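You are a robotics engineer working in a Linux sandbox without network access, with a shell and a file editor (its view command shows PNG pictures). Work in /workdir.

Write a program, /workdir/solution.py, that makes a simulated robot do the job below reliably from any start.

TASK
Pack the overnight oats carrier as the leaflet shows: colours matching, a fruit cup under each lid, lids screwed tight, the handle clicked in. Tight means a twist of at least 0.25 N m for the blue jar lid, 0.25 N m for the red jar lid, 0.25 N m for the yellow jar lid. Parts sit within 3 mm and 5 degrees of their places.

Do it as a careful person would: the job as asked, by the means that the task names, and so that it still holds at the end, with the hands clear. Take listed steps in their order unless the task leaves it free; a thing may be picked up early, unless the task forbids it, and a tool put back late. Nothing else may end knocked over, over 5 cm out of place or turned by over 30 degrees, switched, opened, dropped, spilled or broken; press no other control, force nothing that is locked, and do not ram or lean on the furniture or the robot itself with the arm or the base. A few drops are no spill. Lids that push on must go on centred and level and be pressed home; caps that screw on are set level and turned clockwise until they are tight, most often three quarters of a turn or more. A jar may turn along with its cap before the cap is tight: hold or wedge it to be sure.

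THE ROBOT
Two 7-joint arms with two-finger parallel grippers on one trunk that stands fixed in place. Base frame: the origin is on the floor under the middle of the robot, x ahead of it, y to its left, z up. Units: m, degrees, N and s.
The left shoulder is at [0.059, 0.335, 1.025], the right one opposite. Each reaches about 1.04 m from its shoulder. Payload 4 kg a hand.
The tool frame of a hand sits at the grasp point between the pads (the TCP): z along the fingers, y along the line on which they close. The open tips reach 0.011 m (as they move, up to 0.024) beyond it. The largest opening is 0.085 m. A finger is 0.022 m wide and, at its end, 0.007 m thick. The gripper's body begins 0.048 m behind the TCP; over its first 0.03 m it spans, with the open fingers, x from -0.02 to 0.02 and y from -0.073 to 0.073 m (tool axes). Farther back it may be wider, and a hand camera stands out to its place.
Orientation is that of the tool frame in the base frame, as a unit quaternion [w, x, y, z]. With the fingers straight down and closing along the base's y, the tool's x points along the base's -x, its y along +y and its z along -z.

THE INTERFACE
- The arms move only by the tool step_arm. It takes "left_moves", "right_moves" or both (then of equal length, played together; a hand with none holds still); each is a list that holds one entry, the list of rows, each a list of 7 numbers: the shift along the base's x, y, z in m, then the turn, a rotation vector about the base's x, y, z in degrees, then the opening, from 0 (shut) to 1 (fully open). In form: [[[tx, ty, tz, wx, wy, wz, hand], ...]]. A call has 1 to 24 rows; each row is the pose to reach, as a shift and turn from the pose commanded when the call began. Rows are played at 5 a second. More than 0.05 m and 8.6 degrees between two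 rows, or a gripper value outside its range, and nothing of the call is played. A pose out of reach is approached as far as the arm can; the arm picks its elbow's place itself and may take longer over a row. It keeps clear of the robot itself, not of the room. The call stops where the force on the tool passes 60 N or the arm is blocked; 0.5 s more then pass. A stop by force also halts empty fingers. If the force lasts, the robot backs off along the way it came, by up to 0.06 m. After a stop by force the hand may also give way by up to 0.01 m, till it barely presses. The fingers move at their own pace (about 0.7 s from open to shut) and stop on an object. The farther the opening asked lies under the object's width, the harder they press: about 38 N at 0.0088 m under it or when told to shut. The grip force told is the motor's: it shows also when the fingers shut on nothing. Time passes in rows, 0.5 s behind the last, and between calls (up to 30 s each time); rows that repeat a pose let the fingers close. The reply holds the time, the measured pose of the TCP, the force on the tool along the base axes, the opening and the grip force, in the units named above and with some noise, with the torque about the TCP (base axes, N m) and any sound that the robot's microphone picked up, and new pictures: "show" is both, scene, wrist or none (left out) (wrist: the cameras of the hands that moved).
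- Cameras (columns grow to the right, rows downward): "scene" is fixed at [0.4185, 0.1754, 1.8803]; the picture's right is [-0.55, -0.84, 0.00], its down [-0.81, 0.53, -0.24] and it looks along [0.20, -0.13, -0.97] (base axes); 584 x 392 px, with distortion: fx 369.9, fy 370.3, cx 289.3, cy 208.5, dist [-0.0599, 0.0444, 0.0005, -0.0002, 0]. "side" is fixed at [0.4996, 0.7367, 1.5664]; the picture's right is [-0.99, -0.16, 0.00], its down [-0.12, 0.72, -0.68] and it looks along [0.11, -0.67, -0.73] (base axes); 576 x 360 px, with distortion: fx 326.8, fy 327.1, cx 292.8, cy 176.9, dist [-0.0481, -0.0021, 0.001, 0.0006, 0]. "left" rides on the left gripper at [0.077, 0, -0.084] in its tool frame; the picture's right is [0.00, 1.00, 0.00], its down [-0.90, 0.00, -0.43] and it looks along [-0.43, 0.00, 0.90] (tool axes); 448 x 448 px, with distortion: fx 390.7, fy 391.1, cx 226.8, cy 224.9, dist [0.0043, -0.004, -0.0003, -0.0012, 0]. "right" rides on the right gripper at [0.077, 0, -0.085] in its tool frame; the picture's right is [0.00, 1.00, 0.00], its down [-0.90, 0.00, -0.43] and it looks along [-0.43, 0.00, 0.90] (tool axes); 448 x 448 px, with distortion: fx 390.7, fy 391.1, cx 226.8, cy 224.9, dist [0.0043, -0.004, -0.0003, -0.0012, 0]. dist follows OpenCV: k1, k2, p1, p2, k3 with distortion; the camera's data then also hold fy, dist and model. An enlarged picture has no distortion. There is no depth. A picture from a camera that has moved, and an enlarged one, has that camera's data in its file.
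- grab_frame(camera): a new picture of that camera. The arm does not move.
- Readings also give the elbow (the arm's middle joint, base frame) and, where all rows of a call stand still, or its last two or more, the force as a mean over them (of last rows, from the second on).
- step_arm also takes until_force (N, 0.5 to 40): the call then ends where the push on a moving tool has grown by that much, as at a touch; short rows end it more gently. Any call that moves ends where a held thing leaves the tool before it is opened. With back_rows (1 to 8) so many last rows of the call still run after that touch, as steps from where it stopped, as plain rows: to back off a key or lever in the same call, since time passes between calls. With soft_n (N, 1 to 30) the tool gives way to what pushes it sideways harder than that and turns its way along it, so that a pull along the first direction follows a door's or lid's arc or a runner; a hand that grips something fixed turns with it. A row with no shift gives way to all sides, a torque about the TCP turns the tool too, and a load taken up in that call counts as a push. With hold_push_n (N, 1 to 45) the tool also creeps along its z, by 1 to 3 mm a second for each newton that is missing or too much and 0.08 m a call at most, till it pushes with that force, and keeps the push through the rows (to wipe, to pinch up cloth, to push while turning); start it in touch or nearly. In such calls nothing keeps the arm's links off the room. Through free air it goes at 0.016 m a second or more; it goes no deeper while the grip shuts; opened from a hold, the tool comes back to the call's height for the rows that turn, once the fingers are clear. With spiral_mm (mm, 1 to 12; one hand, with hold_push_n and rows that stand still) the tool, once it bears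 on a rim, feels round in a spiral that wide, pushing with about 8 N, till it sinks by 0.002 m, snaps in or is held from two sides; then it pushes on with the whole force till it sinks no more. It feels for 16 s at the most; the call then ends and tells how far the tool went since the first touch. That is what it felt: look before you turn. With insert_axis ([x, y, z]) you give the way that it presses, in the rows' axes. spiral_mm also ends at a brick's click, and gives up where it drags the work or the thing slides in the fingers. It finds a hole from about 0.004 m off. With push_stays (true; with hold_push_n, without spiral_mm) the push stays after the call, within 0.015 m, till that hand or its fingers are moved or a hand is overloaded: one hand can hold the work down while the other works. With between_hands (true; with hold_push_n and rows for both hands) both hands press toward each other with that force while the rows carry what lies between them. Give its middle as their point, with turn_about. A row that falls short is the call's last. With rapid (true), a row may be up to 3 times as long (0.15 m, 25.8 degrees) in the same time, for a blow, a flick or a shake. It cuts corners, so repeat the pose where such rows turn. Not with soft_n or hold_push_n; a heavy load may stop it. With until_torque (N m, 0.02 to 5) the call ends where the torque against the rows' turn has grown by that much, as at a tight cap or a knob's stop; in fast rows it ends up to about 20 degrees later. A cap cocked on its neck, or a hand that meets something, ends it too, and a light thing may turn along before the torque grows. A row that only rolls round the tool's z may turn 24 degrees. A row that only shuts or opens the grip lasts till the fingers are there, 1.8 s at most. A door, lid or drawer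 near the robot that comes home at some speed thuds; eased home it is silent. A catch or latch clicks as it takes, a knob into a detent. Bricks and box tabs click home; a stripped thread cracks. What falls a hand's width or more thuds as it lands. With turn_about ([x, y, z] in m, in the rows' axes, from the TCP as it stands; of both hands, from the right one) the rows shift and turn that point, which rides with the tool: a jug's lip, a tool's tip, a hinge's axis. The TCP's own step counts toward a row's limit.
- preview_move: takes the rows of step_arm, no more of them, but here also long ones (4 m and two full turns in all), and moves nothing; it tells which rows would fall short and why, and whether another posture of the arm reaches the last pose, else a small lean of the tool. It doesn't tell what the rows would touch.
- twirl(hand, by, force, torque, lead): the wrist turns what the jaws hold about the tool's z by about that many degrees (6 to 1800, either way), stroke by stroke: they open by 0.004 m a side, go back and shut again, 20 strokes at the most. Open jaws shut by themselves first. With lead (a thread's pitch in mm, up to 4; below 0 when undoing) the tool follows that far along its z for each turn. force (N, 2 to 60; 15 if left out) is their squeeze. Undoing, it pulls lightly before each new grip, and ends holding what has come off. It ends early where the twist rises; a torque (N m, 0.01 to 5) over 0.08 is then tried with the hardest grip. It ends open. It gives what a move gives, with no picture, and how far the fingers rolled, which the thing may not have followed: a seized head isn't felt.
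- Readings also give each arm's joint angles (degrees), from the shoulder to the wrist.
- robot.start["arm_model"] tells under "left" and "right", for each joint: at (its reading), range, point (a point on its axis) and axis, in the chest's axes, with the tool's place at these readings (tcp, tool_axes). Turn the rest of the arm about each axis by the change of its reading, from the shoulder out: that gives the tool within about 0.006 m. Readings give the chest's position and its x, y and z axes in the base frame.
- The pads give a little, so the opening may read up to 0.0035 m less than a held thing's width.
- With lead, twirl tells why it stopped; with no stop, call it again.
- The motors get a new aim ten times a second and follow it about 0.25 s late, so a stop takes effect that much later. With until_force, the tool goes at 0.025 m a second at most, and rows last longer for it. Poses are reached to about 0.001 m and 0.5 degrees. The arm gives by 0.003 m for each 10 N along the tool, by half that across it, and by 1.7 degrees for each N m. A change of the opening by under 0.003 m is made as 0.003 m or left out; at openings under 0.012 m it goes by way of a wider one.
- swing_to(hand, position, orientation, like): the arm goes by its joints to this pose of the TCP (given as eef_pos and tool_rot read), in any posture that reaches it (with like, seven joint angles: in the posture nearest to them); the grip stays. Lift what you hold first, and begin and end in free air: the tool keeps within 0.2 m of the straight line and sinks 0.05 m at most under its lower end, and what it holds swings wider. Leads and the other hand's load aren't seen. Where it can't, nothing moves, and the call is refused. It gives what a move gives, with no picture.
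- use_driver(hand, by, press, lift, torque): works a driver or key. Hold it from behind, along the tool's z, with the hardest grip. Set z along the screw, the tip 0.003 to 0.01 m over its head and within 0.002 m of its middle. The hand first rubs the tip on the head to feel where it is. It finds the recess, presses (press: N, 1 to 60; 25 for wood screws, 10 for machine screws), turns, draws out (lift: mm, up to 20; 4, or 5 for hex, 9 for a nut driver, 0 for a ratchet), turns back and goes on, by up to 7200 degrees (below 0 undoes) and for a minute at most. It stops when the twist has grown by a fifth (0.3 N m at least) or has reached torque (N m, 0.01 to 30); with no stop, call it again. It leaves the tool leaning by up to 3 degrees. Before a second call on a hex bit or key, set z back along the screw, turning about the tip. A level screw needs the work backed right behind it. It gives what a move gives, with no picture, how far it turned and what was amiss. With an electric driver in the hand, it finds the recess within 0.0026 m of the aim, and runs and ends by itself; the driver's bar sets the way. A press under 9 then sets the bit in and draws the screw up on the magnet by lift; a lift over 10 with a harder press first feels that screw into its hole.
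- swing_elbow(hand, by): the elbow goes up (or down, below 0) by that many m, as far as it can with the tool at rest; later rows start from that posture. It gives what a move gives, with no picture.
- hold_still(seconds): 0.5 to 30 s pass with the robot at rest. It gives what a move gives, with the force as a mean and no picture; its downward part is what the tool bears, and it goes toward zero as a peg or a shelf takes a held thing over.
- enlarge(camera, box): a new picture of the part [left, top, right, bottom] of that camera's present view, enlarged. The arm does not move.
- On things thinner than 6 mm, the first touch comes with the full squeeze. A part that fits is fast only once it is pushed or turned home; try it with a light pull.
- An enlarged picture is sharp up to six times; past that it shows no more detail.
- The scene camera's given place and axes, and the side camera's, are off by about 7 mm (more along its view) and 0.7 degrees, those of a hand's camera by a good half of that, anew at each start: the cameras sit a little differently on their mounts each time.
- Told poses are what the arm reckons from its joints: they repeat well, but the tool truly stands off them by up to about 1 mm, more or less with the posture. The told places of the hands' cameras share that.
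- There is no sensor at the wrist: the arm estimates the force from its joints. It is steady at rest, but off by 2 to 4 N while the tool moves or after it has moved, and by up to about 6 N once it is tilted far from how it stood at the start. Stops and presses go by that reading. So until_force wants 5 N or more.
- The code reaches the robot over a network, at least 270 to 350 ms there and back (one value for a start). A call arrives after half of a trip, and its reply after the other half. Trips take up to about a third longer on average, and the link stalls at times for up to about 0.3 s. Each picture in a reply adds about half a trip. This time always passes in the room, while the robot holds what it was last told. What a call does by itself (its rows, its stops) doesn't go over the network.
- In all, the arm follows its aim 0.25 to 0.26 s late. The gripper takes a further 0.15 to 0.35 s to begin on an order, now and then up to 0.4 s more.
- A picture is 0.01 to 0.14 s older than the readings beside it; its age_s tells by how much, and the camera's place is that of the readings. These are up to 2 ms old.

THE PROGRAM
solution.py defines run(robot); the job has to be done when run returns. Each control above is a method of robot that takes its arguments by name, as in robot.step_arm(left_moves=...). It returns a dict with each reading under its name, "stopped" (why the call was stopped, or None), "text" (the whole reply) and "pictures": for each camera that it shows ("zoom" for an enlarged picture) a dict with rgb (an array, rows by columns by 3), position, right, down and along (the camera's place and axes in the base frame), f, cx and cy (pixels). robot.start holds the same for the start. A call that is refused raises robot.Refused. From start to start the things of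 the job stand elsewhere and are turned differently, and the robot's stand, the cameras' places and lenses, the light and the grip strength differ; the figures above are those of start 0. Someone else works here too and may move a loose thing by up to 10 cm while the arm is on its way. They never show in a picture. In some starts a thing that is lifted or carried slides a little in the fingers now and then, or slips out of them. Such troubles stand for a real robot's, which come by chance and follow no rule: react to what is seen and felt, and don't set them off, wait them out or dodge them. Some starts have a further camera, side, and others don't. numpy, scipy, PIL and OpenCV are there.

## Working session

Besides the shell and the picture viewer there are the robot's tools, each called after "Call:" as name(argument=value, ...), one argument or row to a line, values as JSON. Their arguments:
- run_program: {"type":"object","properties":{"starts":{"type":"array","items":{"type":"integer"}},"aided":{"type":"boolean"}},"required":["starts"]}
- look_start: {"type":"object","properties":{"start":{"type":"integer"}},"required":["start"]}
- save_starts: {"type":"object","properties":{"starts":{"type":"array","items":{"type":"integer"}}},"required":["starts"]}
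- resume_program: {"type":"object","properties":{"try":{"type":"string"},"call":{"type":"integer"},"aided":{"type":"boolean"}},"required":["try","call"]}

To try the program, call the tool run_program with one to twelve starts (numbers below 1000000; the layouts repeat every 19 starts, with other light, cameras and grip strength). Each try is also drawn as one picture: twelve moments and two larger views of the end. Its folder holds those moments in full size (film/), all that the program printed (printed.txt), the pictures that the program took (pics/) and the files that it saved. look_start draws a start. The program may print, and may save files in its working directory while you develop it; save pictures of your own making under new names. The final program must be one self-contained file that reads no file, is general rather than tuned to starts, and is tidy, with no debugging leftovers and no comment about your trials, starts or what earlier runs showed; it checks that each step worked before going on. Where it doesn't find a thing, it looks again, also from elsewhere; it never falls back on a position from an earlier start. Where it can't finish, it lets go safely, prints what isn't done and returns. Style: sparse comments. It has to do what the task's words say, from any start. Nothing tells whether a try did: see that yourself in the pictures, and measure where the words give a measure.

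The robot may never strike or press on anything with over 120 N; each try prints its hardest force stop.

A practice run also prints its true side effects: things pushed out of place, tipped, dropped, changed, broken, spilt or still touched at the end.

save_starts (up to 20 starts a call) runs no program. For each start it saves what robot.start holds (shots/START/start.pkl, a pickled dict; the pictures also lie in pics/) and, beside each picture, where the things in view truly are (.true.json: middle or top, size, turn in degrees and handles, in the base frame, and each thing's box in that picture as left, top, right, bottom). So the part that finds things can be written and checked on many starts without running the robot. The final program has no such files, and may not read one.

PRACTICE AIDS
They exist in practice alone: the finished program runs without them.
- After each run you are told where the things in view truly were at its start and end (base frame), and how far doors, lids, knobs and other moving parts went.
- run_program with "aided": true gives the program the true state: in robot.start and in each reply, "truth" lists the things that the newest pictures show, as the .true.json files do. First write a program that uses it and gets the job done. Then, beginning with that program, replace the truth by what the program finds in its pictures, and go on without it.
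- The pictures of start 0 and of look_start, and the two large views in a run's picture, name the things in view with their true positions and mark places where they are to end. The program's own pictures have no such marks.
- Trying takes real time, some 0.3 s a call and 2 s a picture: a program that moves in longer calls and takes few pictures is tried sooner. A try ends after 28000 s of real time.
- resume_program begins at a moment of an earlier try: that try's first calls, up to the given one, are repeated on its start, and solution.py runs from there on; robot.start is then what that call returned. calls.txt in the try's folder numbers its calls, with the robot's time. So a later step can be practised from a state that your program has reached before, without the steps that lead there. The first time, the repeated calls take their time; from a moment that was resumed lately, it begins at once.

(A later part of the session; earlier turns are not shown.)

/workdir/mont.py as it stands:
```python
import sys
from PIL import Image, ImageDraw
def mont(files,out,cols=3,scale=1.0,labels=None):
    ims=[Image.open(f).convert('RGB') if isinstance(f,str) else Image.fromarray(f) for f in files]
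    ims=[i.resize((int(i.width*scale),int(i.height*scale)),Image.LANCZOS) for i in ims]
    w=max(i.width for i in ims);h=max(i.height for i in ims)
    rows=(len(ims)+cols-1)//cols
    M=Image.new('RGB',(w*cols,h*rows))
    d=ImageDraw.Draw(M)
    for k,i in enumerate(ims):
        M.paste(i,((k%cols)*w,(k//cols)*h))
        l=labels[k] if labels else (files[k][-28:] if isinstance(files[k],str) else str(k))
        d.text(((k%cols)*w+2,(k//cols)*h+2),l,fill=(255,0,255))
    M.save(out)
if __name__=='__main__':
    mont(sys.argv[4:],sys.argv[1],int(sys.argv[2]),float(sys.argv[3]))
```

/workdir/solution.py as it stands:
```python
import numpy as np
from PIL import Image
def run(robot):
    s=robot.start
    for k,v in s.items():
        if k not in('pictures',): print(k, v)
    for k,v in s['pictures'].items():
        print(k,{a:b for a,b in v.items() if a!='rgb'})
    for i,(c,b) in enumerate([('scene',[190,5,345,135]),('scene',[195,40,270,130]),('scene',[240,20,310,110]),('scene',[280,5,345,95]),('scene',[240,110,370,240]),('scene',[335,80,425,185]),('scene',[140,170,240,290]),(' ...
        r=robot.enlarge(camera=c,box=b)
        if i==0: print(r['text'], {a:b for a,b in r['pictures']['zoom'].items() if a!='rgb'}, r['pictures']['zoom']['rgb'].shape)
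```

```bash
cd /workdir; python3 - <<'E'
import json,glob,pickle,numpy as np
for s in range(39):
    T={}
    for f in sorted(glob.glob(f'shots/{s}/pics/*.true.json')):
        for t in json.load(open(f))['things']:
            T[t['name']]=t
    d=pickle.load(open(f'shots/{s}/start.pkl','rb'))
    p=d['pictures']
    print(s,T['carry handle']['centre'],T['red oats jar']['centre'],'L',d['left_eef_pos'],d['left_tool_rot'][1:3],'R',d['right_eef_pos'],d['right_tool_rot'][1:3],'side' in p,p['scene']['rgb'].shape[:2],p['scene']['f'],p['left']['f'],p['left']['rgb'].shape[0])
for s in (0,5,16,23):
    d=pickle.load(open(f'shots/{s}/start.pkl','rb'))
    print(d['left_joint angles'],d['right_joint angles'],{k:v for k,v in d['pictures']['left'].items() if k!='rgb'})
E
```

```text
0 [0.8, -0.05, 0.826] [0.69, 0.454, 0.765] L [0.4816, 0.2533, 1.0028] [-0.001, 1.0] R [0.4421, -0.1273, 1.0994] [0.0, 1.0] True (392, 584) 369.9 390.7 448
1 [0.8, -0.05, 0.826] [0.608, 0.449, 0.765] L [0.4924, 0.23, 1.0504] [0.001, 1.0] R [0.4458, -0.1137, 1.068] [0.0, 1.0] True (392, 584) 411.1 390.7 448
2 [0.8, 0.0, 0.826] [0.621, 0.4, 0.789] L [0.4049, 0.2188, 1.0978] [0.0, 1.0] R [0.4214, -0.6342, 1.0038] [0.0, 1.0] True (392, 584) 427.7 390.7 448
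3 [0.8, 0.1, 0.826] [0.586, 0.505, 0.789] L [0.4541, 0.3683, 1.0362] [0.0, 1.0] R [0.4659, -0.5761, 1.0475] [-0.001, 1.0] True (392, 584) 467.2 390.7 448
4 [0.8, 0.05, 0.826] [0.523, 0.507, 0.765] L [0.4794, 0.2555, 1.0405] [0.0, 1.0] R [0.5297, -0.1206, 1.0123] [0.001, 1.0] True (392, 584) 290.3 390.7 448
5 [0.8, -0.05, 0.826] [0.509, 0.314, 0.765] L [0.4347, 0.1502, 1.0919] [0.0, 1.0] R [0.4118, -0.6467, 1.0215] [-0.001, 1.0] True (392, 584) 416.3 390.7 448
6 [0.8, 0.0, 0.826] [0.612, 0.4, 0.789] L [0.4054, 0.2172, 1.0947] [0.0, 1.0] R [0.4958, -0.2224, 1.0078] [0.0, 1.0] True (392, 584) 455.5 390.7 448
7 [0.8, 0.1, 0.826] [0.583, 0.508, 0.789] L [0.559, 0.409, 1.0031] [0.001, 1.0] R [0.4746, -0.5625, 1.032] [0.0, 1.0] True (392, 584) 473.8 390.7 448
8 [0.8, 0.1, 0.826] [0.588, 0.462, 0.789] L [0.476, 0.262, 1.0107] [0.001, 1.0] R [0.459, -0.5835, 1.0415] [0.0, 1.0] True (392, 584) 385.7 390.7 448
9 [0.8, -0.05, 0.826] [0.518, 0.287, 0.765] L [0.5023, 0.2081, 1.0558] [0.0, 1.0] R [0.3998, -0.6597, 1.0163] [0.0, 1.0] True (392, 584) 445.4 390.7 448
10 [0.8, 0.1, 0.826] [0.702, 0.548, 0.784] L [0.4485, 0.4379, 1.0767] [-0.001, 1.0] R [0.4522, -0.0837, 1.0621] [0.0, 1.0] True (392, 584) 475.1 390.7 448
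11 [0.8, 0.05, 0.826] [0.625, 0.471, 0.789] L [0.4697, 0.2732, 1.035] [0.0, 1.0] R [0.5368, -0.0837, 0.9933] [0.0, 1.0] True (392, 584) 392.3 390.7 448
12 [0.8, 0.0, 0.826] [0.637, 0.412, 0.789] L [0.481, 0.2523, 1.0205] [0.0, 1.0] R [0.4491, -0.1006, 1.0772] [0.0, 1.0] True (392, 584) 294.1 390.7 448
13 [0.8, 0.05, 0.826] [0.609, 0.46, 0.789] L [0.4938, 0.3418, 1.0565] [0.0, 1.0] R [0.4445, -0.6072, 1.0889] [0.0, 1.0] True (392, 584) 419.8 390.7 448
14 [0.8, -0.05, 0.826] [0.509, 0.383, 0.765] L [0.4842, 0.2481, 1.033] [0.0, 1.0] R [0.3144, -0.5679, 1.0624] [0.0, 1.0] True (392, 584) 511.6 390.7 448
15 [0.8, 0.05, 0.826] [0.545, 0.528, 0.765] L [0.4854, 0.2445, 1.0054] [0.001, 1.0] R [0.4354, -0.617, 1.0261] [0.0, 1.0] True (392, 584) 485.1 390.7 448
16 [0.8, 0.05, 0.826] [0.782, 0.34, 0.789] L [0.4129, 0.2026, 1.1006] [0.0, 1.0] R [0.3276, -0.5527, 1.0504] [0.0, 1.0] True (392, 584) 345.6 390.7 448
17 [0.8, 0.0, 0.826] [0.603, 0.297, 0.789] L [0.4811, 0.2538, 1.0805] [-0.001, 1.0] R [0.5169, -0.1681, 1.0251] [0.0, 1.0] True (392, 584) 336.1 390.7 448
18 [0.8, 0.1, 0.826] [0.614, 0.522, 0.789] L [0.4808, 0.4023, 1.0509] [0.0, 1.0] R [0.3755, -0.0227, 1.0175] [0.0, 1.0] True (392, 584) 367.5 390.7 448
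19 [0.8, -0.05, 0.826] [0.69, 0.454, 0.765] L [0.5048, 0.2009, 1.0399] [0.0, 1.0] R [0.4105, -0.6464, 1.0286] [-0.001, 1.0] True (392, 584) 479.0 390.7 448
20 [0.8, -0.05, 0.826] [0.608, 0.449, 0.765] L [0.5126, 0.3047, 1.0488] [0.0, 1.0] R [0.4213, -0.6346, 1.0219] [0.0, 1.0] True (392, 584) 433.7 390.7 448
21 [0.8, 0.0, 0.826] [0.621, 0.4, 0.789] L [0.5229, 0.2831, 1.0366] [0.0, 1.0] R [0.3274, -0.5544, 1.0777] [0.0, 1.0] True (392, 584) 400.2 390.7 448
22 [0.8, 0.1, 0.826] [0.586, 0.505, 0.789] L [0.5364, 0.3257, 1.0034] [0.001, 1.0] R [0.4644, -0.5766, 1.0737] [0.0, 1.0] True (392, 584) 488.9 390.7 448
23 [0.8, 0.05, 0.826] [0.523, 0.507, 0.765] L [0.4638, 0.2839, 1.0452] [0.0, 1.0] R [0.5265, -0.1342, 1.0294] [0.0, 1.0] True (392, 584) 388.7 390.7 448
24 [0.8, -0.05, 0.826] [0.509, 0.314, 0.765] L [0.3046, 0.5768, 1.0552] [0.0, 1.0] R [0.5155, -0.1721, 1.0101] [0.001, 1.0] True (392, 584) 511.6 390.7 448
25 [0.8, 0.0, 0.826] [0.612, 0.4, 0.789] L [0.473, 0.2675, 1.0017] [0.0, 1.0] R [0.4188, -0.6402, 1.0432] [0.0, 1.0] True (392, 584) 494.4 390.7 448
26 [0.8, 0.1, 0.826] [0.583, 0.508, 0.789] L [0.4911, 0.3888, 1.0687] [0.0, 1.0] R [0.3756, -0.0227, 1.0607] [0.0, 1.0] True (392, 584) 372.4 390.7 448
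27 [0.8, 0.1, 0.826] [0.588, 0.462, 0.789] L [0.488, 0.3947, 1.0394] [0.001, 1.0] R [0.4599, -0.5834, 1.0687] [0.0, 1.0] True (392, 584) 511.6 390.7 448
28 [0.8, -0.05, 0.826] [0.518, 0.287, 0.765] L [0.4404, 0.1313, 1.0867] [0.0, 1.0] R [0.4833, -0.2511, 1.0633] [0.002, 1.0] True (392, 584) 369.8 390.7 448
29 [0.8, 0.1, 0.826] [0.702, 0.548, 0.784] L [0.5068, 0.5212, 1.0365] [0.0, 1.0] R [0.4866, -0.5384, 1.0255] [0.0, 1.0] True (392, 584) 459.5 390.7 448
30 [0.8, 0.05, 0.826] [0.625, 0.471, 0.789] L [0.465, 0.2813, 1.0482] [0.0, 1.0] R [0.4617, -0.5799, 1.0501] [0.0, 1.0] True (392, 584) 391.8 390.7 448
31 [0.8, 0.0, 0.826] [0.637, 0.412, 0.789] L [0.4701, 0.2717, 1.0507] [0.0, 1.0] R [0.5233, -0.1463, 1.0216] [-0.001, 1.0] True (392, 584) 293.3 390.7 448
32 [0.8, 0.05, 0.826] [0.609, 0.46, 0.789] L [0.4761, 0.2622, 1.0523] [0.0, 1.0] R [0.4447, -0.6063, 1.0496] [-0.002, 1.0] True (392, 584) 378.7 390.7 448
33 [0.8, -0.05, 0.826] [0.509, 0.383, 0.765] L [0.4018, 0.2239, 1.1003] [0.0, 1.0] R [0.4805, -0.2533, 1.0675] [0.0, 1.0] True (392, 584) 389.7 390.7 448
34 [0.8, 0.05, 0.826] [0.545, 0.528, 0.765] L [0.4928, 0.2287, 1.0178] [0.0, 1.0] R [0.3374, -0.5416, 1.0879] [-0.001, 1.0] True (392, 584) 511.6 390.7 448
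35 [0.8, 0.05, 0.826] [0.782, 0.34, 0.789] L [0.4743, 0.2652, 1.015] [0.0, 1.0] R [0.4265, -0.1712, 1.0683] [0.001, 1.0] True (392, 584) 300.3 390.7 448
36 [0.8, 0.0, 0.826] [0.603, 0.297, 0.789] L [0.472, 0.2696, 1.0289] [0.0, 1.0] R [0.4247, -0.6296, 1.0002] [0.0, 1.0] True (392, 584) 410.1 390.7 448
37 [0.8, 0.1, 0.826] [0.614, 0.522, 0.789] L [0.4627, 0.4232, 1.071] [0.0, 1.0] R [0.3756, -0.0202, 1.0276] [0.0, 1.0] True (392, 584) 464.0 390.7 448
38 [0.8, -0.05, 0.826] [0.69, 0.454, 0.765] L [0.4065, 0.215, 1.0915] [0.001, 1.0] R [0.4108, -0.6472, 1.0267] [-0.001, 1.0] True (392, 584) 511.6 390.7 448
[-11.1, 21.5, -29.9, 91.3, 11.2, 70.3, 159.0] [6.7, 19.1, -31.2, 76.4, 9.9, 87.1, 143.1] {'position': array([0.4047, 0.2536, 1.0882]), 'right': array([7.e-04, 1.e+00, 9.e-04]), 'down': array([ 0.9027, -0.001 ,  0.4303]), 'along': array([ 4.303e-01,  4.000e-04, -9.027e-01]), 'f': 390.7, 'cx': 226.8, 'cy': 224.9, 'fy': 391.1, 'dist': array([ 0.0043, -0.004 , -0.0003, -0.0012,  0.    ]), 'model': 'radial', 'age_s': 0.032}
[7.6, 15.9, -24.4, 81.0, 6.5, 84.6, 148.1] [-34.9, 23.6, 11.0, 81.2, -4.5, 75.6, -133.8] {'position': array([0.3579, 0.1499, 1.1768]), 'right': array([-0.0015,  1.    , -0.0013]), 'down': array([0.9026, 0.0019, 0.4307]), 'along': array([ 4.307e-01, -5.000e-04, -9.026e-01]), 'f': 390.7, 'cx': 226.8, 'cy': 224.9, 'fy': 391.1, 'dist': array([ 0.0043, -0.004 , -0.0003, -0.0012,  0.    ]), 'model': 'radial', 'age_s': 0.107}
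[-2.3, 10.1, -26.8, 86.5, 4.5, 84.4, 155.4] [-31.8, 6.0, 9.1, 99.4, -1.0, 74.7, -138.9] {'position': array([0.3357, 0.2024, 1.1857]), 'right': array([-1.2e-03,  1.0e+00, -1.0e-04]), 'down': array([0.9018, 0.0011, 0.432 ]), 'along': array([ 4.320e-01,  5.000e-04, -9.018e-01]), 'f': 390.7, 'cx': 226.8, 'cy': 224.9, 'fy': 391.1, 'dist': array([ 0.0043, -0.004 , -0.0003, -0.0012,  0.    ]), 'model': 'radial', 'age_s': 0.054}
[-39.0, 28.8, -70.9, 89.0, 27.4, 81.8, 146.3] [2.8, 32.2, -35.6, 71.8, 18.3, 81.6, 143.2] {'position': array([0.387 , 0.284 , 1.1302]), 'right': array([-7.0e-04,  1.0e+00, -2.2e-03]), 'down': array([0.9014, 0.0015, 0.4329]), 'along': array([ 0.4329, -0.0017, -0.9014]), 'f': 390.7, 'cx': 226.8, 'cy': 224.9, 'fy': 391.1, 'dist': array([ 0.0043, -0.004 , -0.0003, -0.0012,  0.    ]), 'model': 'radial', 'age_s': 0.087}
```

```bash
cd /workdir; cat > dev.py <<'E'
import json,glob,pickle,numpy as np,cv2
from PIL import Image, ImageDraw
from mont import mont
def load(f):
    f=f[:-4] if f.endswith('.png') else f
    d=json.load(open(f+'.json')); d={k:(np.array(v,float) if isinstance(v,list) else v) for k,v in d.items()}
    d['rgb']=np.array(Image.open(f+'.png').convert('RGB')); return d
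def Rc(p): return np.array([p['right'],p['down'],p['along']],float)
def proj(p,X):
    X=np.asarray(X,float); c=(X-p['position'])@Rc(p).T
    x=c[...,0]/c[...,2]; y=c[...,1]/c[...,2]
    if 'dist' in p:
        k1,k2,p1,p2,k3=p['dist']; r=x*x+y*y; g=1+k1*r+k2*r*r+k3*r**3
        x,y=x*g+2*p1*x*y+p2*(r+2*x*x),y*g+p1*(r+2*y*y)+2*p2*x*y
    return np.stack([x*p['f']+p['cx'],y*p.get('fy',p['f'])+p['cy']],-1)
def ray(p,uv):
    K=np.array([[p['f'],0,p['cx']],[0,p.get('fy',p['f']),p['cy']],[0,0,1]])
    n=cv2.undistortPoints(np.array(uv,float).reshape(-1,1,2),K,np.array(p.get('dist',np.zeros(5)),float)).reshape(-1,2)
    d=np.c_[n,np.ones(len(n))]@Rc(p); return d/np.linalg.norm(d,axis=1)[:,None]
def onz(p,uv,z):
    d=ray(p,uv); return p['position']+d*((z-p['position'][2])/d[:,2])[:,None]
def tri(obs):
    A=np.zeros((3,3));b=np.zeros(3)
    for p,uv in obs:
        d=ray(p,uv)[0];M=np.eye(3)-np.outer(d,d);A+=M;b+=M@p['position']
    return np.linalg.solve(A,b)
def ortho(p,z,xr,yr,res):
    xs=np.arange(xr[1],xr[0],-res); ys=np.arange(yr[1],yr[0],-res)
    X,Y=np.meshgrid(xs,ys,indexing='ij'); uv=proj(p,np.stack([X,Y,np.full_like(X,z)],-1)).astype(np.float32)
    return cv2.remap(p['rgb'],uv[...,0],uv[...,1],cv2.INTER_CUBIC)
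E
python3 - <<'E'
from dev import *
ims=[];L=[]
for s in (0,19,9,28,14,33):
  for c in ('scene',):
    p=load(f'shots/{s}/pics/000_{c}')
    im=ortho(p,0.739,(0.2,1.25),(-0.8,0.9),0.002).copy()
    for x in np.arange(0.2,1.25,0.1): cv2.line(im,(0,int((1.25-x)/.002)),(850,int((1.25-x)/.002)),(255,0,255),1); cv2.putText(im,f'{x:.1f}',(0,int((1.25-x)/.002)),0,.4,(255,0,0))
    for y in np.arange(-.8,.9,0.1): cv2.line(im,(int((.9-y)/.002),0),(int((.9-y)/.002),600),(255,0,255),1); cv2.putText(im,f'{y:.1f}',(int((.9-y)/.002),20),0,.4,(255,0,0))
    ims.append(im)
mont(ims,'v/a.png',2)
E
```

```text
(no output)
```

View /workdir/v/a.png

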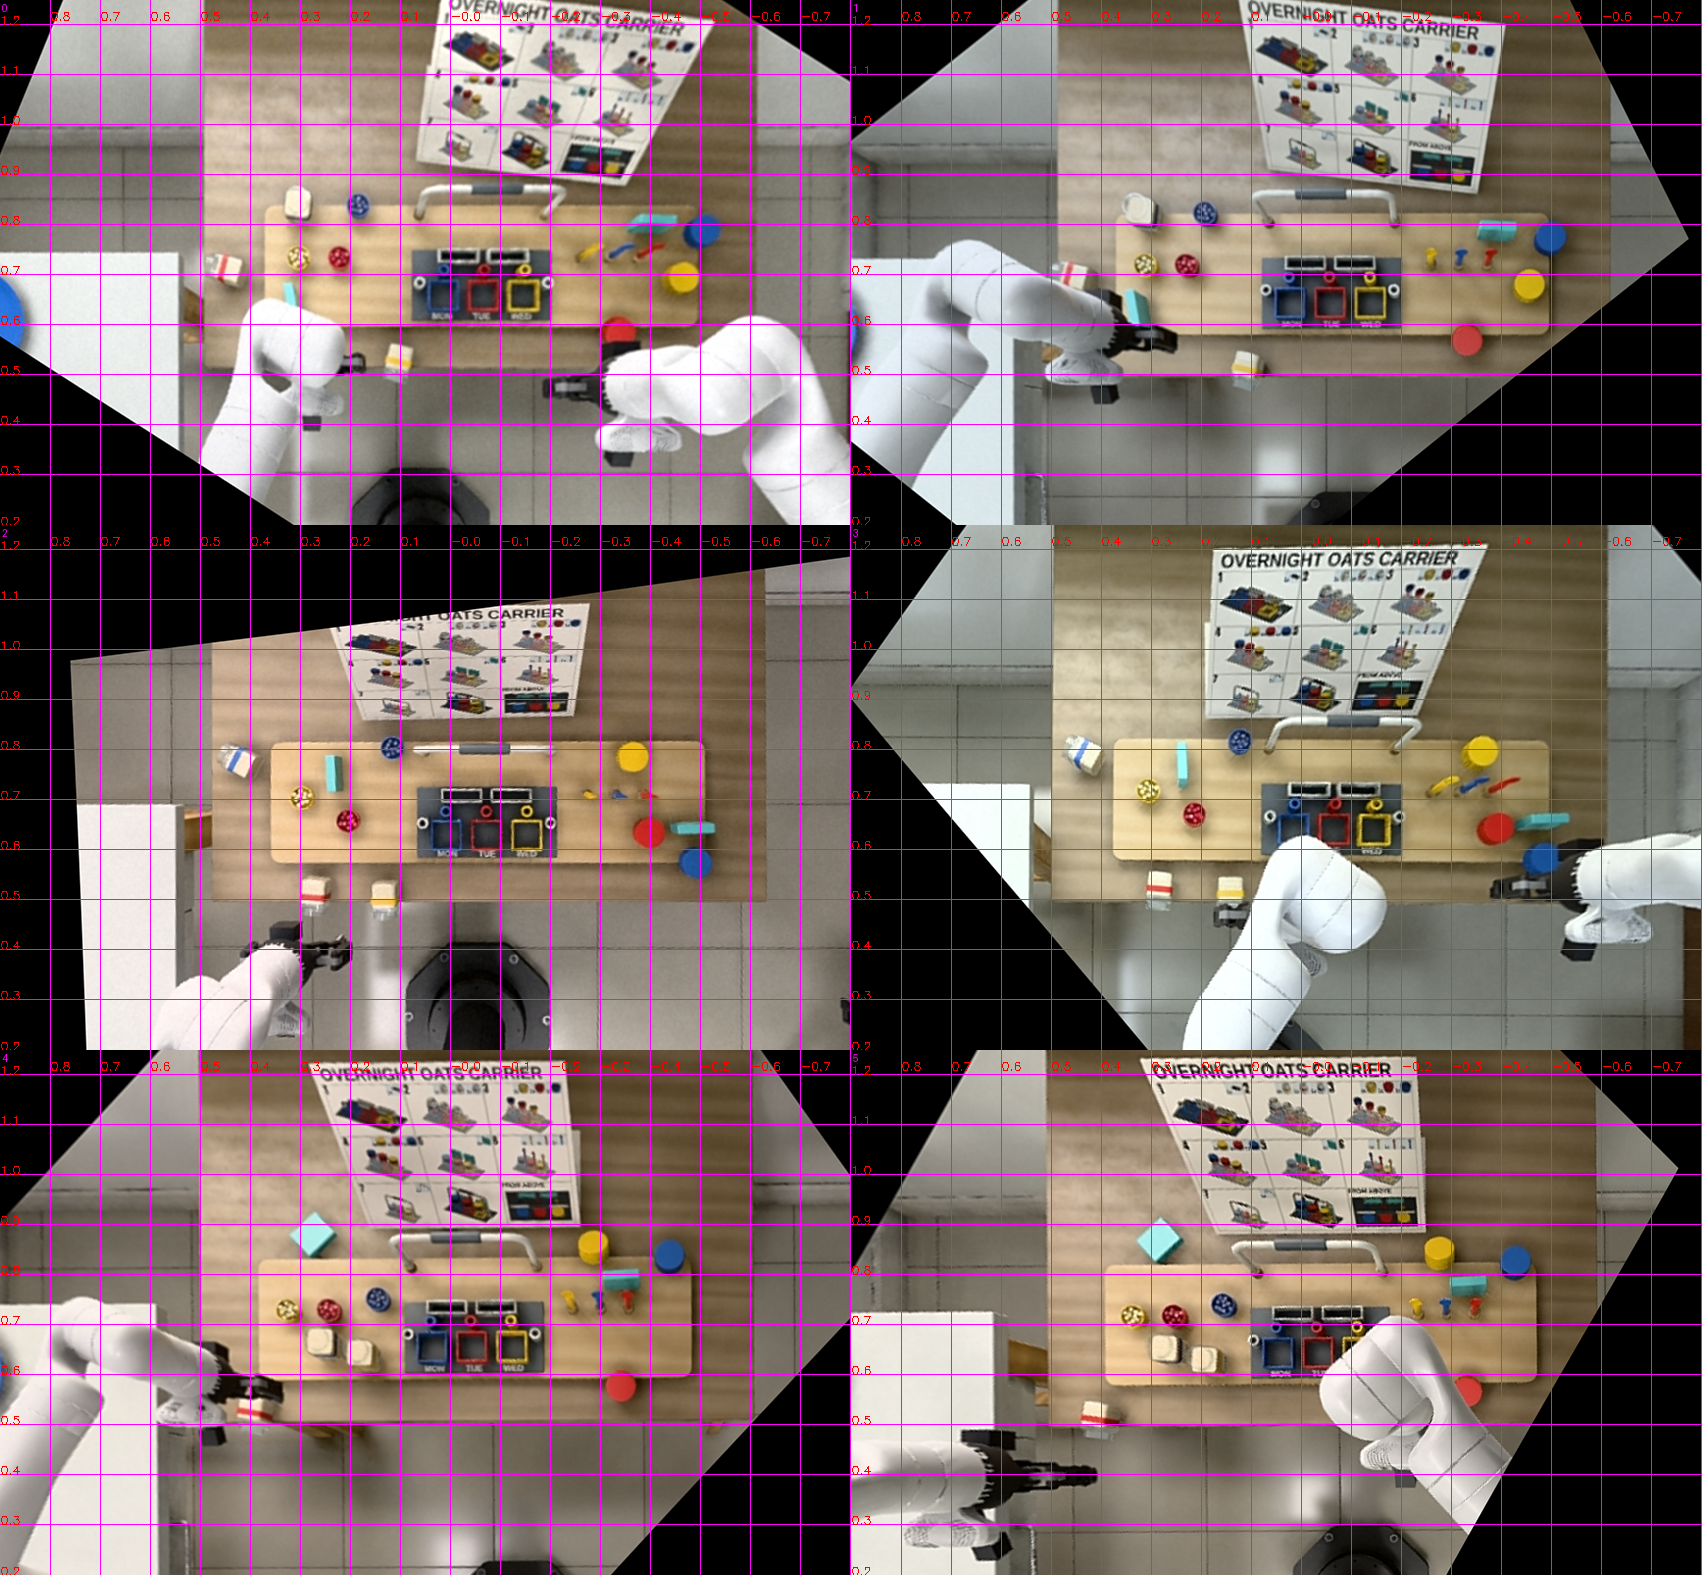

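```bash
cd /workdir; mkdir -p src; cat > src/a_base.py <<'E'
import numpy as np
from scipy.spatial.transform import Rotation as Rot

def unit(v):
    v = np.asarray(v, float)
    return v / np.linalg.norm(v)

def rot(axis, deg):
    return Rot.from_rotvec(unit(axis) * np.radians(deg)).as_matrix()

def pose(R, p):
    T = np.eye(4); T[:3, :3] = R; T[:3, 3] = p
    return T
def tool_R(z, x):
    z = unit(z); x = unit(np.asarray(x,float) - z * np.dot(x, z))
    return np.column_stack([x, np.cross(z, x), z])
CAM_P=np.array([.077,0,-.0845]); CAM_R=np.array([[0,1,0],[-.9024,0,-.4309],[-.4309,0,.9024]]).T
class Bot:
    def __init__(s, robot):
        s.r = robot; s.last = robot.start; s.op={'left':1.,'right':1.}
    def T(s, h):
        w, x, y, z = s.last[h + '_tool_rot']
        return pose(Rot.from_quat([x, y, z, w]).as_matrix(), s.last[h + '_eef_pos'])
    def move(s, h, T, op=None, v=0.045, hold=1, **kw):
        T0 = s.T(h); d = T[:3, 3] - T0[:3, 3]
        w = Rot.from_matrix(T[:3, :3] @ T0[:3, :3].T).as_rotvec(degrees=True)
        if op is not None: s.op[h]=op
        n = max(1, int(np.ceil(max(np.linalg.norm(d) / v, np.linalg.norm(w) / 8))))
        if n > 22:
            s.move(h, pose(Rot.from_rotvec(w/2,degrees=True).as_matrix()@T0[:3,:3], T0[:3,3]+d/2), v=v, hold=0, **kw)
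            return s.move(h,T,v=v,hold=hold,**kw)
        rows = [[*(d * k / n), *(w * k / n), s.op[h]] for k in list(range(1, n + 1)) + [n] * hold]
        s.last = s.r.step_arm(**{h + '_moves': [[list(map(float,r)) for r in rows]]}, **kw)
        return s.last
    def swing(s,h,T,like=None):
        x,y,z,w=Rot.from_matrix(T[:3,:3]).as_quat()
        kw={} if like is None else {'like':[float(a) for a in like]}
        s.last=s.r.swing_to(hand=h,position=T[:3,3].tolist(),orientation=[w,x,y,z],**kw)
        return s.last
def look_pose(target, dirn, dist, x):
    "camera looks along dirn at target; x hints the tool's x"
    a=unit(dirn); dn=unit(-(np.asarray(x,float)-a*np.dot(x,a)))
    C=np.column_stack([np.cross(dn,a),dn,a]); R=C@CAM_R.T
    return pose(R,np.asarray(target)-a*dist-R@CAM_P)
E
cat src/a_base.py > solution.py; cat >> solution.py <<'E'
import time,pickle
def run(robot):
    b=Bot(robot); t0=time.time()
    def rep(n):
        print(n,round(time.time()-t0,1),b.last['time'],b.last['stopped'],b.last['left_joint angles'],b.last['right_joint angles'])
    def sw(h,T):
        try: b.swing(h,T); print(b.last['text'].split('time:')[0][:300]); return True
        except robot.Refused as e: print('refused',e); return False
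    def shot(h,boxes):
        for bx in boxes: robot.enlarge(camera=h,box=bx)
    full=[[0,0,448,448]]; quad=[[112,112,336,336]]
    c=np.array([.661,-.05,.77])
    sw('left',pose(tool_R([0,0,-1],[1,0,0]),[.45,.35,1.05])); rep('l')
    robot.grab_frame(camera='left')
    for d,x in (([0,0,-1],[1,0,0]),([0,0,-1],[-1,0,0]),([0.6,0,-1],[1,0,0]),([0,0.6,-1],[0,-1,0]),([1,0,-.6],[-1,0,0])):
        if sw('right',look_pose(c,d,.30,x)):
            rep('view'); shot('right',[[24,24,424,424],[30,130,230,330],[220,130,420,330]])
    # spoons, handle
    for t,d,x,dist in (([.715,-.3,.81],[1,0,-.6],[-1,0,0],.27),([.715,-.3,.81],[0.2,1,-.7],[0,-1,0],.27),([.715,-.3,.81],[0,0,-1],[-1,0,0],.25),([.8,-.05,.82],[1,0,-.5],[-1,0,0],.33)):
        if sw('right',look_pose(t,d,dist,x)):
            rep('view'); shot('right',[[24,24,424,424],[124,124,324,324]])
    sw('right',pose(tool_R([0,0,-1],[1,0,0]),[.45,-.35,1.05]))
    for t,d,x,dist in (([.69,.454,.765],[0,0,-1],[-1,0,0],.22),([.807,.309,.79],[1,0,-.7],[-1,0,0],.22),([.807,.309,.79],[.3,0,-1],[-1,0,0],.22),([.71,.23,.767],[1,-.5,-.6],[-1,0,0],.22),([.71,.23,.767],[0,0,-1],[-1,0,0],.22)):
        if sw('left',look_pose(t,d,dist,x)):
            rep('view'); shot('left',[[144,144,304,304]])
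    # gripper seen by the other hand
    for x in ([0,1,0],[1,0,0],[0,-1,0]):
        sw('right',pose(tool_R([0,0,-1],x),[.45,-.2,1.0]))
        sw('left',look_pose([.45,-.2,1.1],[0,-1,0],.5,[0,0,1])); rep('g'); print(b.last['right_eef_pos'],b.last['right_tool_rot'])
        shot('left',[[60,60,390,390]])
    sw('right',pose(tool_R([0,0,-1],[0,-1,0]),[.45,-.2,1.0]))
    for op in (.6,.3,0):
        b.move('right',b.T('right'),op=op,hold=5,show='wrist'); print(b.last['right_finger_gap'],b.last['right_finger_force'])
        shot('left',[[150,220,310,380]])
E
```

```text
(no output)
```

Call:
run_program(
  starts=[0],
  aided=true,
)

```text
start 0: the program ran to its end; ended at 141 s after 53 calls; force stops 0; side effects: none; picture: runs/004_start0/film.png
truly, at the start (base frame, m): blue oats jar middle [0.807, 0.309, 0.789], turned 173.0 degrees; blueberry cup middle [0.811, 0.194, 0.767], turned -117.0 degrees; blue picnic spoon middle [0.715, -0.3, 0.806], turned -90.0 degrees; red oats jar middle [0.69, 0.454, 0.765], turned -105.0 degrees; raspberry cup middle [0.71, 0.23, 0.767], turned -90.0 degrees; red picnic spoon middle [0.715, -0.355, 0.806], turned -90.0 degrees; yellow oats jar middle [0.506, 0.115, 0.765], turned -170.0 degrees; banana cup middle [0.71, 0.31, 0.767], turned -90.0 degrees; yellow picnic spoon middle [0.715, -0.245, 0.806], turned -90.0 degrees; ice pack middle [0.773, -0.372, 0.783], turned -93.0 degrees; ice pack middle [0.619, 0.32, 0.783], turned 10.0 degrees; blue jar lid middle [0.763, -0.477, 0.768], turned -92.0 degrees; red jar lid middle [0.568, -0.317, 0.764], turned 73.0 degrees; yellow jar lid middle [0.671, -0.436, 0.768], turned 120.0 degrees; carry handle middle [0.8, -0.05, 0.826], turned -90.0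 degrees; jar carrier middle [0.661, -0.05, 0.771], turned -90.0 degrees
truly, at the end (base frame, m): blue oats jar middle [0.807, 0.309, 0.789], turned 173.0 degrees; blueberry cup middle [0.811, 0.194, 0.767], turned -117.0 degrees; blue picnic spoon middle [0.715, -0.3, 0.806], turned -90.0 degrees; red oats jar middle [0.69, 0.454, 0.765], turned -105.0 degrees; raspberry cup middle [0.71, 0.23, 0.767], turned -90.0 degrees; red picnic spoon middle [0.715, -0.355, 0.806], turned -90.0 degrees; yellow oats jar middle [0.506, 0.115, 0.765], turned -170.0 degrees; banana cup middle [0.71, 0.31, 0.767], turned -90.0 degrees; yellow picnic spoon middle [0.715, -0.245, 0.806], turned -90.0 degrees; ice pack middle [0.773, -0.372, 0.783], turned -92.0 degrees; ice pack middle [0.598, 0.308, 0.783], turned 6.0 degrees; blue jar lid middle [0.763, -0.477, 0.768], turned -92.0 degrees; red jar lid middle [0.568, -0.317, 0.764], turned 73.0 degrees; yellow jar lid middle [0.671, -0.436, 0.768], turned 120.0 degrees; carry handle middle [0.8, -0.05, 0.826], turned -90.0 degrees; jar carrier middle [0.661, -0.05, 0.771], turned -90.0 degrees

l 6.4 8.5 None [15.7, 12.0, 23.4, 93.0, -4.8, 76.1, 8.6] [6.7, 19.1, -31.2, 76.4, 9.9, 87.1, 143.1]

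view 16.5 17.4 None [15.7, 12.0, 23.4, 93.0, -4.8, 76.1, 8.6] [63.8, 42.4, 56.9, 83.5, -34.0, 47.9, -4.8]
refused it found no way there; nothing moved

view 24.0 23.7 None [15.7, 12.0, 23.4, 93.0, -4.8, 76.1, 8.6] [92.5, 47.0, 60.2, 125.1, -23.8, -12.1, -31.8]

view 31.9 31.6 None [15.7, 12.0, 23.4, 93.0, -4.8, 76.1, 8.6] [34.3, 53.6, 49.8, 50.8, -43.3, 88.5, -87.7]

view 44.9 42.7 None [15.7, 12.0, 23.4, 93.0, -4.8, 76.1, 8.6] [29.7, 29.9, -20.4, 111.6, 70.0, 35.4, 76.6]

view 50.3 47.5 None [15.7, 12.0, 23.4, 93.0, -4.8, 76.1, 8.6] [-15.4, 24.6, -26.2, 115.8, 60.2, 15.6, 119.5]

view 59.6 57.8 None [15.7, 12.0, 23.4, 93.0, -4.8, 76.1, 8.6] [-16.8, 46.5, 12.3, 67.8, -43.9, 71.5, -44.0]
refused it found no way there; nothing moved

view 67.0 66.0 None [15.7, 12.0, 23.4, 93.0, -4.8, 76.1, 8.6] [22.5, 32.9, -22.4, 96.9, -115.0, -38.5, -87.1]

refused it found no way there; nothing moved

view 83.3 86.4 None [-20.8, 48.2, -41.2, 86.0, 59.5, 35.3, 133.7] [-47.9, 57.1, -112.2, 91.2, -125.3, -107.6, 124.1]
refused it found no way there; nothing moved

view 87.8 90.0 None [-55.4, 74.3, -73.9, 101.1, 59.3, 26.6, 141.7] [-47.8, 57.1, -112.2, 91.2, -125.3, -107.6, 124.1]
refused it found no way there; nothing moved

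refused it found no way there; nothing moved
g 101.5 105.5 None [-55.4, 74.3, -73.9, 101.0, 59.2, 26.7, 141.7] [-28.1, 37.9, -78.7, 93.9, -142.5, -79.9, -145.4]
[0.4504, -0.1997, 1.0001] [-0.001, 0.708, 0.707, 0.0]

refused it found no way there; nothing moved
g 115.2 121.8 None [-55.4, 74.2, -73.9, 101.0, 59.2, 26.7, 141.7] [-22.9, 28.9, -62.7, 94.1, -153.4, -73.7, 135.2]
[0.4496, -0.1997, 0.9998] [0.001, 1.0, -0.001, -0.001]

refused it found no way there; nothing moved
g 121.2 128.4 None [-55.4, 74.2, -73.9, 101.0, 59.2, 26.7, 141.7] [-23.6, 29.2, -63.7, 94.3, -153.0, -73.6, 45.1]
[0.45, -0.2005, 0.9997] [-0.001, 0.707, -0.707, -0.001]

0.0513 0.1
0.0251 0.1
0.0 28.3
```

```bash
cd /workdir; ls runs; ls runs/004_start0/pics/*.png | xargs -n1 basename | tr '\n' ' '; cat runs/004_start0/calls.txt | tr '\n' ';'; python3 mont.py v/a.png 4 1 $(ls runs/004_start0/pics/*zoom.png | head -12)
```

```text
001_start0
004_start0
000_left.png 000_right.png 000_scene.png 000_side.png 003_left.png 006_zoom.png 007_zoom.png 008_zoom.png 012_zoom.png 013_zoom.png 014_zoom.png 017_zoom.png 018_zoom.png 019_zoom.png 022_zoom.png 023_zoom.png 024_zoom.png 026_zoom.png 028_zoom.png 031_zoom.png 032_zoom.png 036_zoom.png 037_zoom.png 043_zoom.png 046_zoom.png 051_zoom.png 055_zoom.png 059_zoom.png 061_right.png 062_zoom.png 063_right.png 065_zoom.png 066_right.png 067_zoom.png 1 8.5 s swing_to;2 8.8 s grab_frame;3 17.4 s swing_to;4 17.9 s enlarge;5 18.4 s enlarge;6 18.9 s enlarge;7 23.7 s swing_to;8 24.0 s enlarge;9 24.6 s enlarge;10 25.1 s enlarge;11 31.6 s swing_to;12 32.1 s enlarge;13 32.7 s enlarge;14 33.3 s enlarge;15 42.7 s swing_to;16 43.1 s enlarge;17 43.6 s enlarge;18 44.2 s enlarge;19 47.5 s swing_to;20 47.9 s enlarge;21 48.4 s enlarge;22 57.8 s swing_to;23 58.2 s enlarge;24 58.8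 s enlarge;25 66.0 s swing_to;26 66.4 s enlarge;27 66.9 s enlarge;28 78.7 s swing_to;29 86.4 s swing_to;30 86.8 s enlarge;31 90.0 s swing_to;32 90.4 s enlarge;33 105.5 s swing_to;34 106.4 s enlarge;35 121.8 s swing_to;36 122.5 s enlarge;37 128.4 s swing_to;38 129.1 s enlarge;39 130.4 s swing_to;40 132.9 s step_arm;41 133.5 s enlarge;42 136.2 s step_arm;43 136.7 s enlarge;44 139.6 s step_arm;45 140.2 s enlarge;
```

View /workdir/v/a.png

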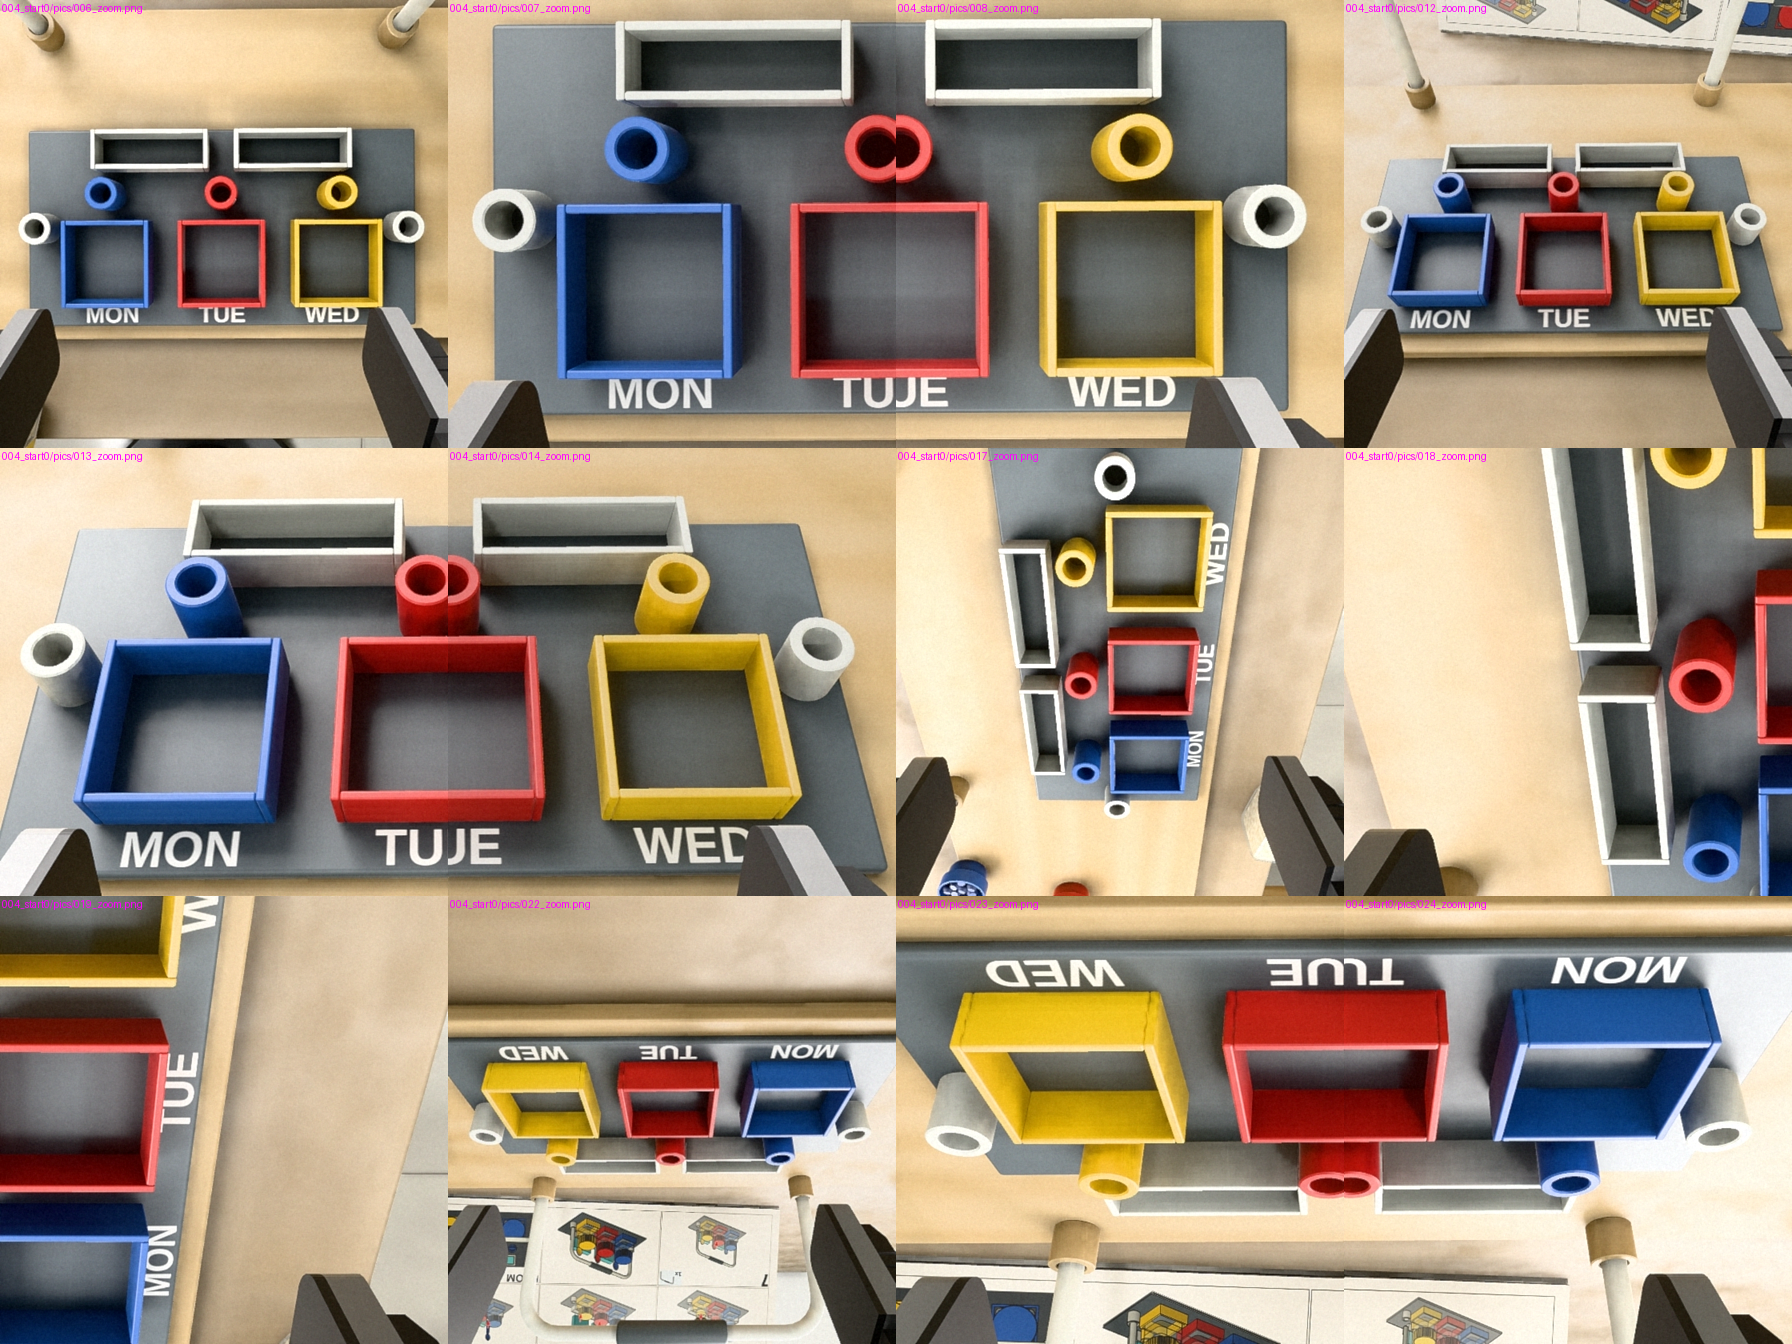

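```bash
cd /workdir; cd runs/004_start0/pics; python3 ../../../mont.py ../../../v/a.png 4 1 026_zoom.png 028_zoom.png 031_zoom.png 032_zoom.png 036_zoom.png 037_zoom.png 043_zoom.png 046_zoom.png 061_right.png 063_right.png 066_right.png 003_left.png
```

```text
(no output)
```

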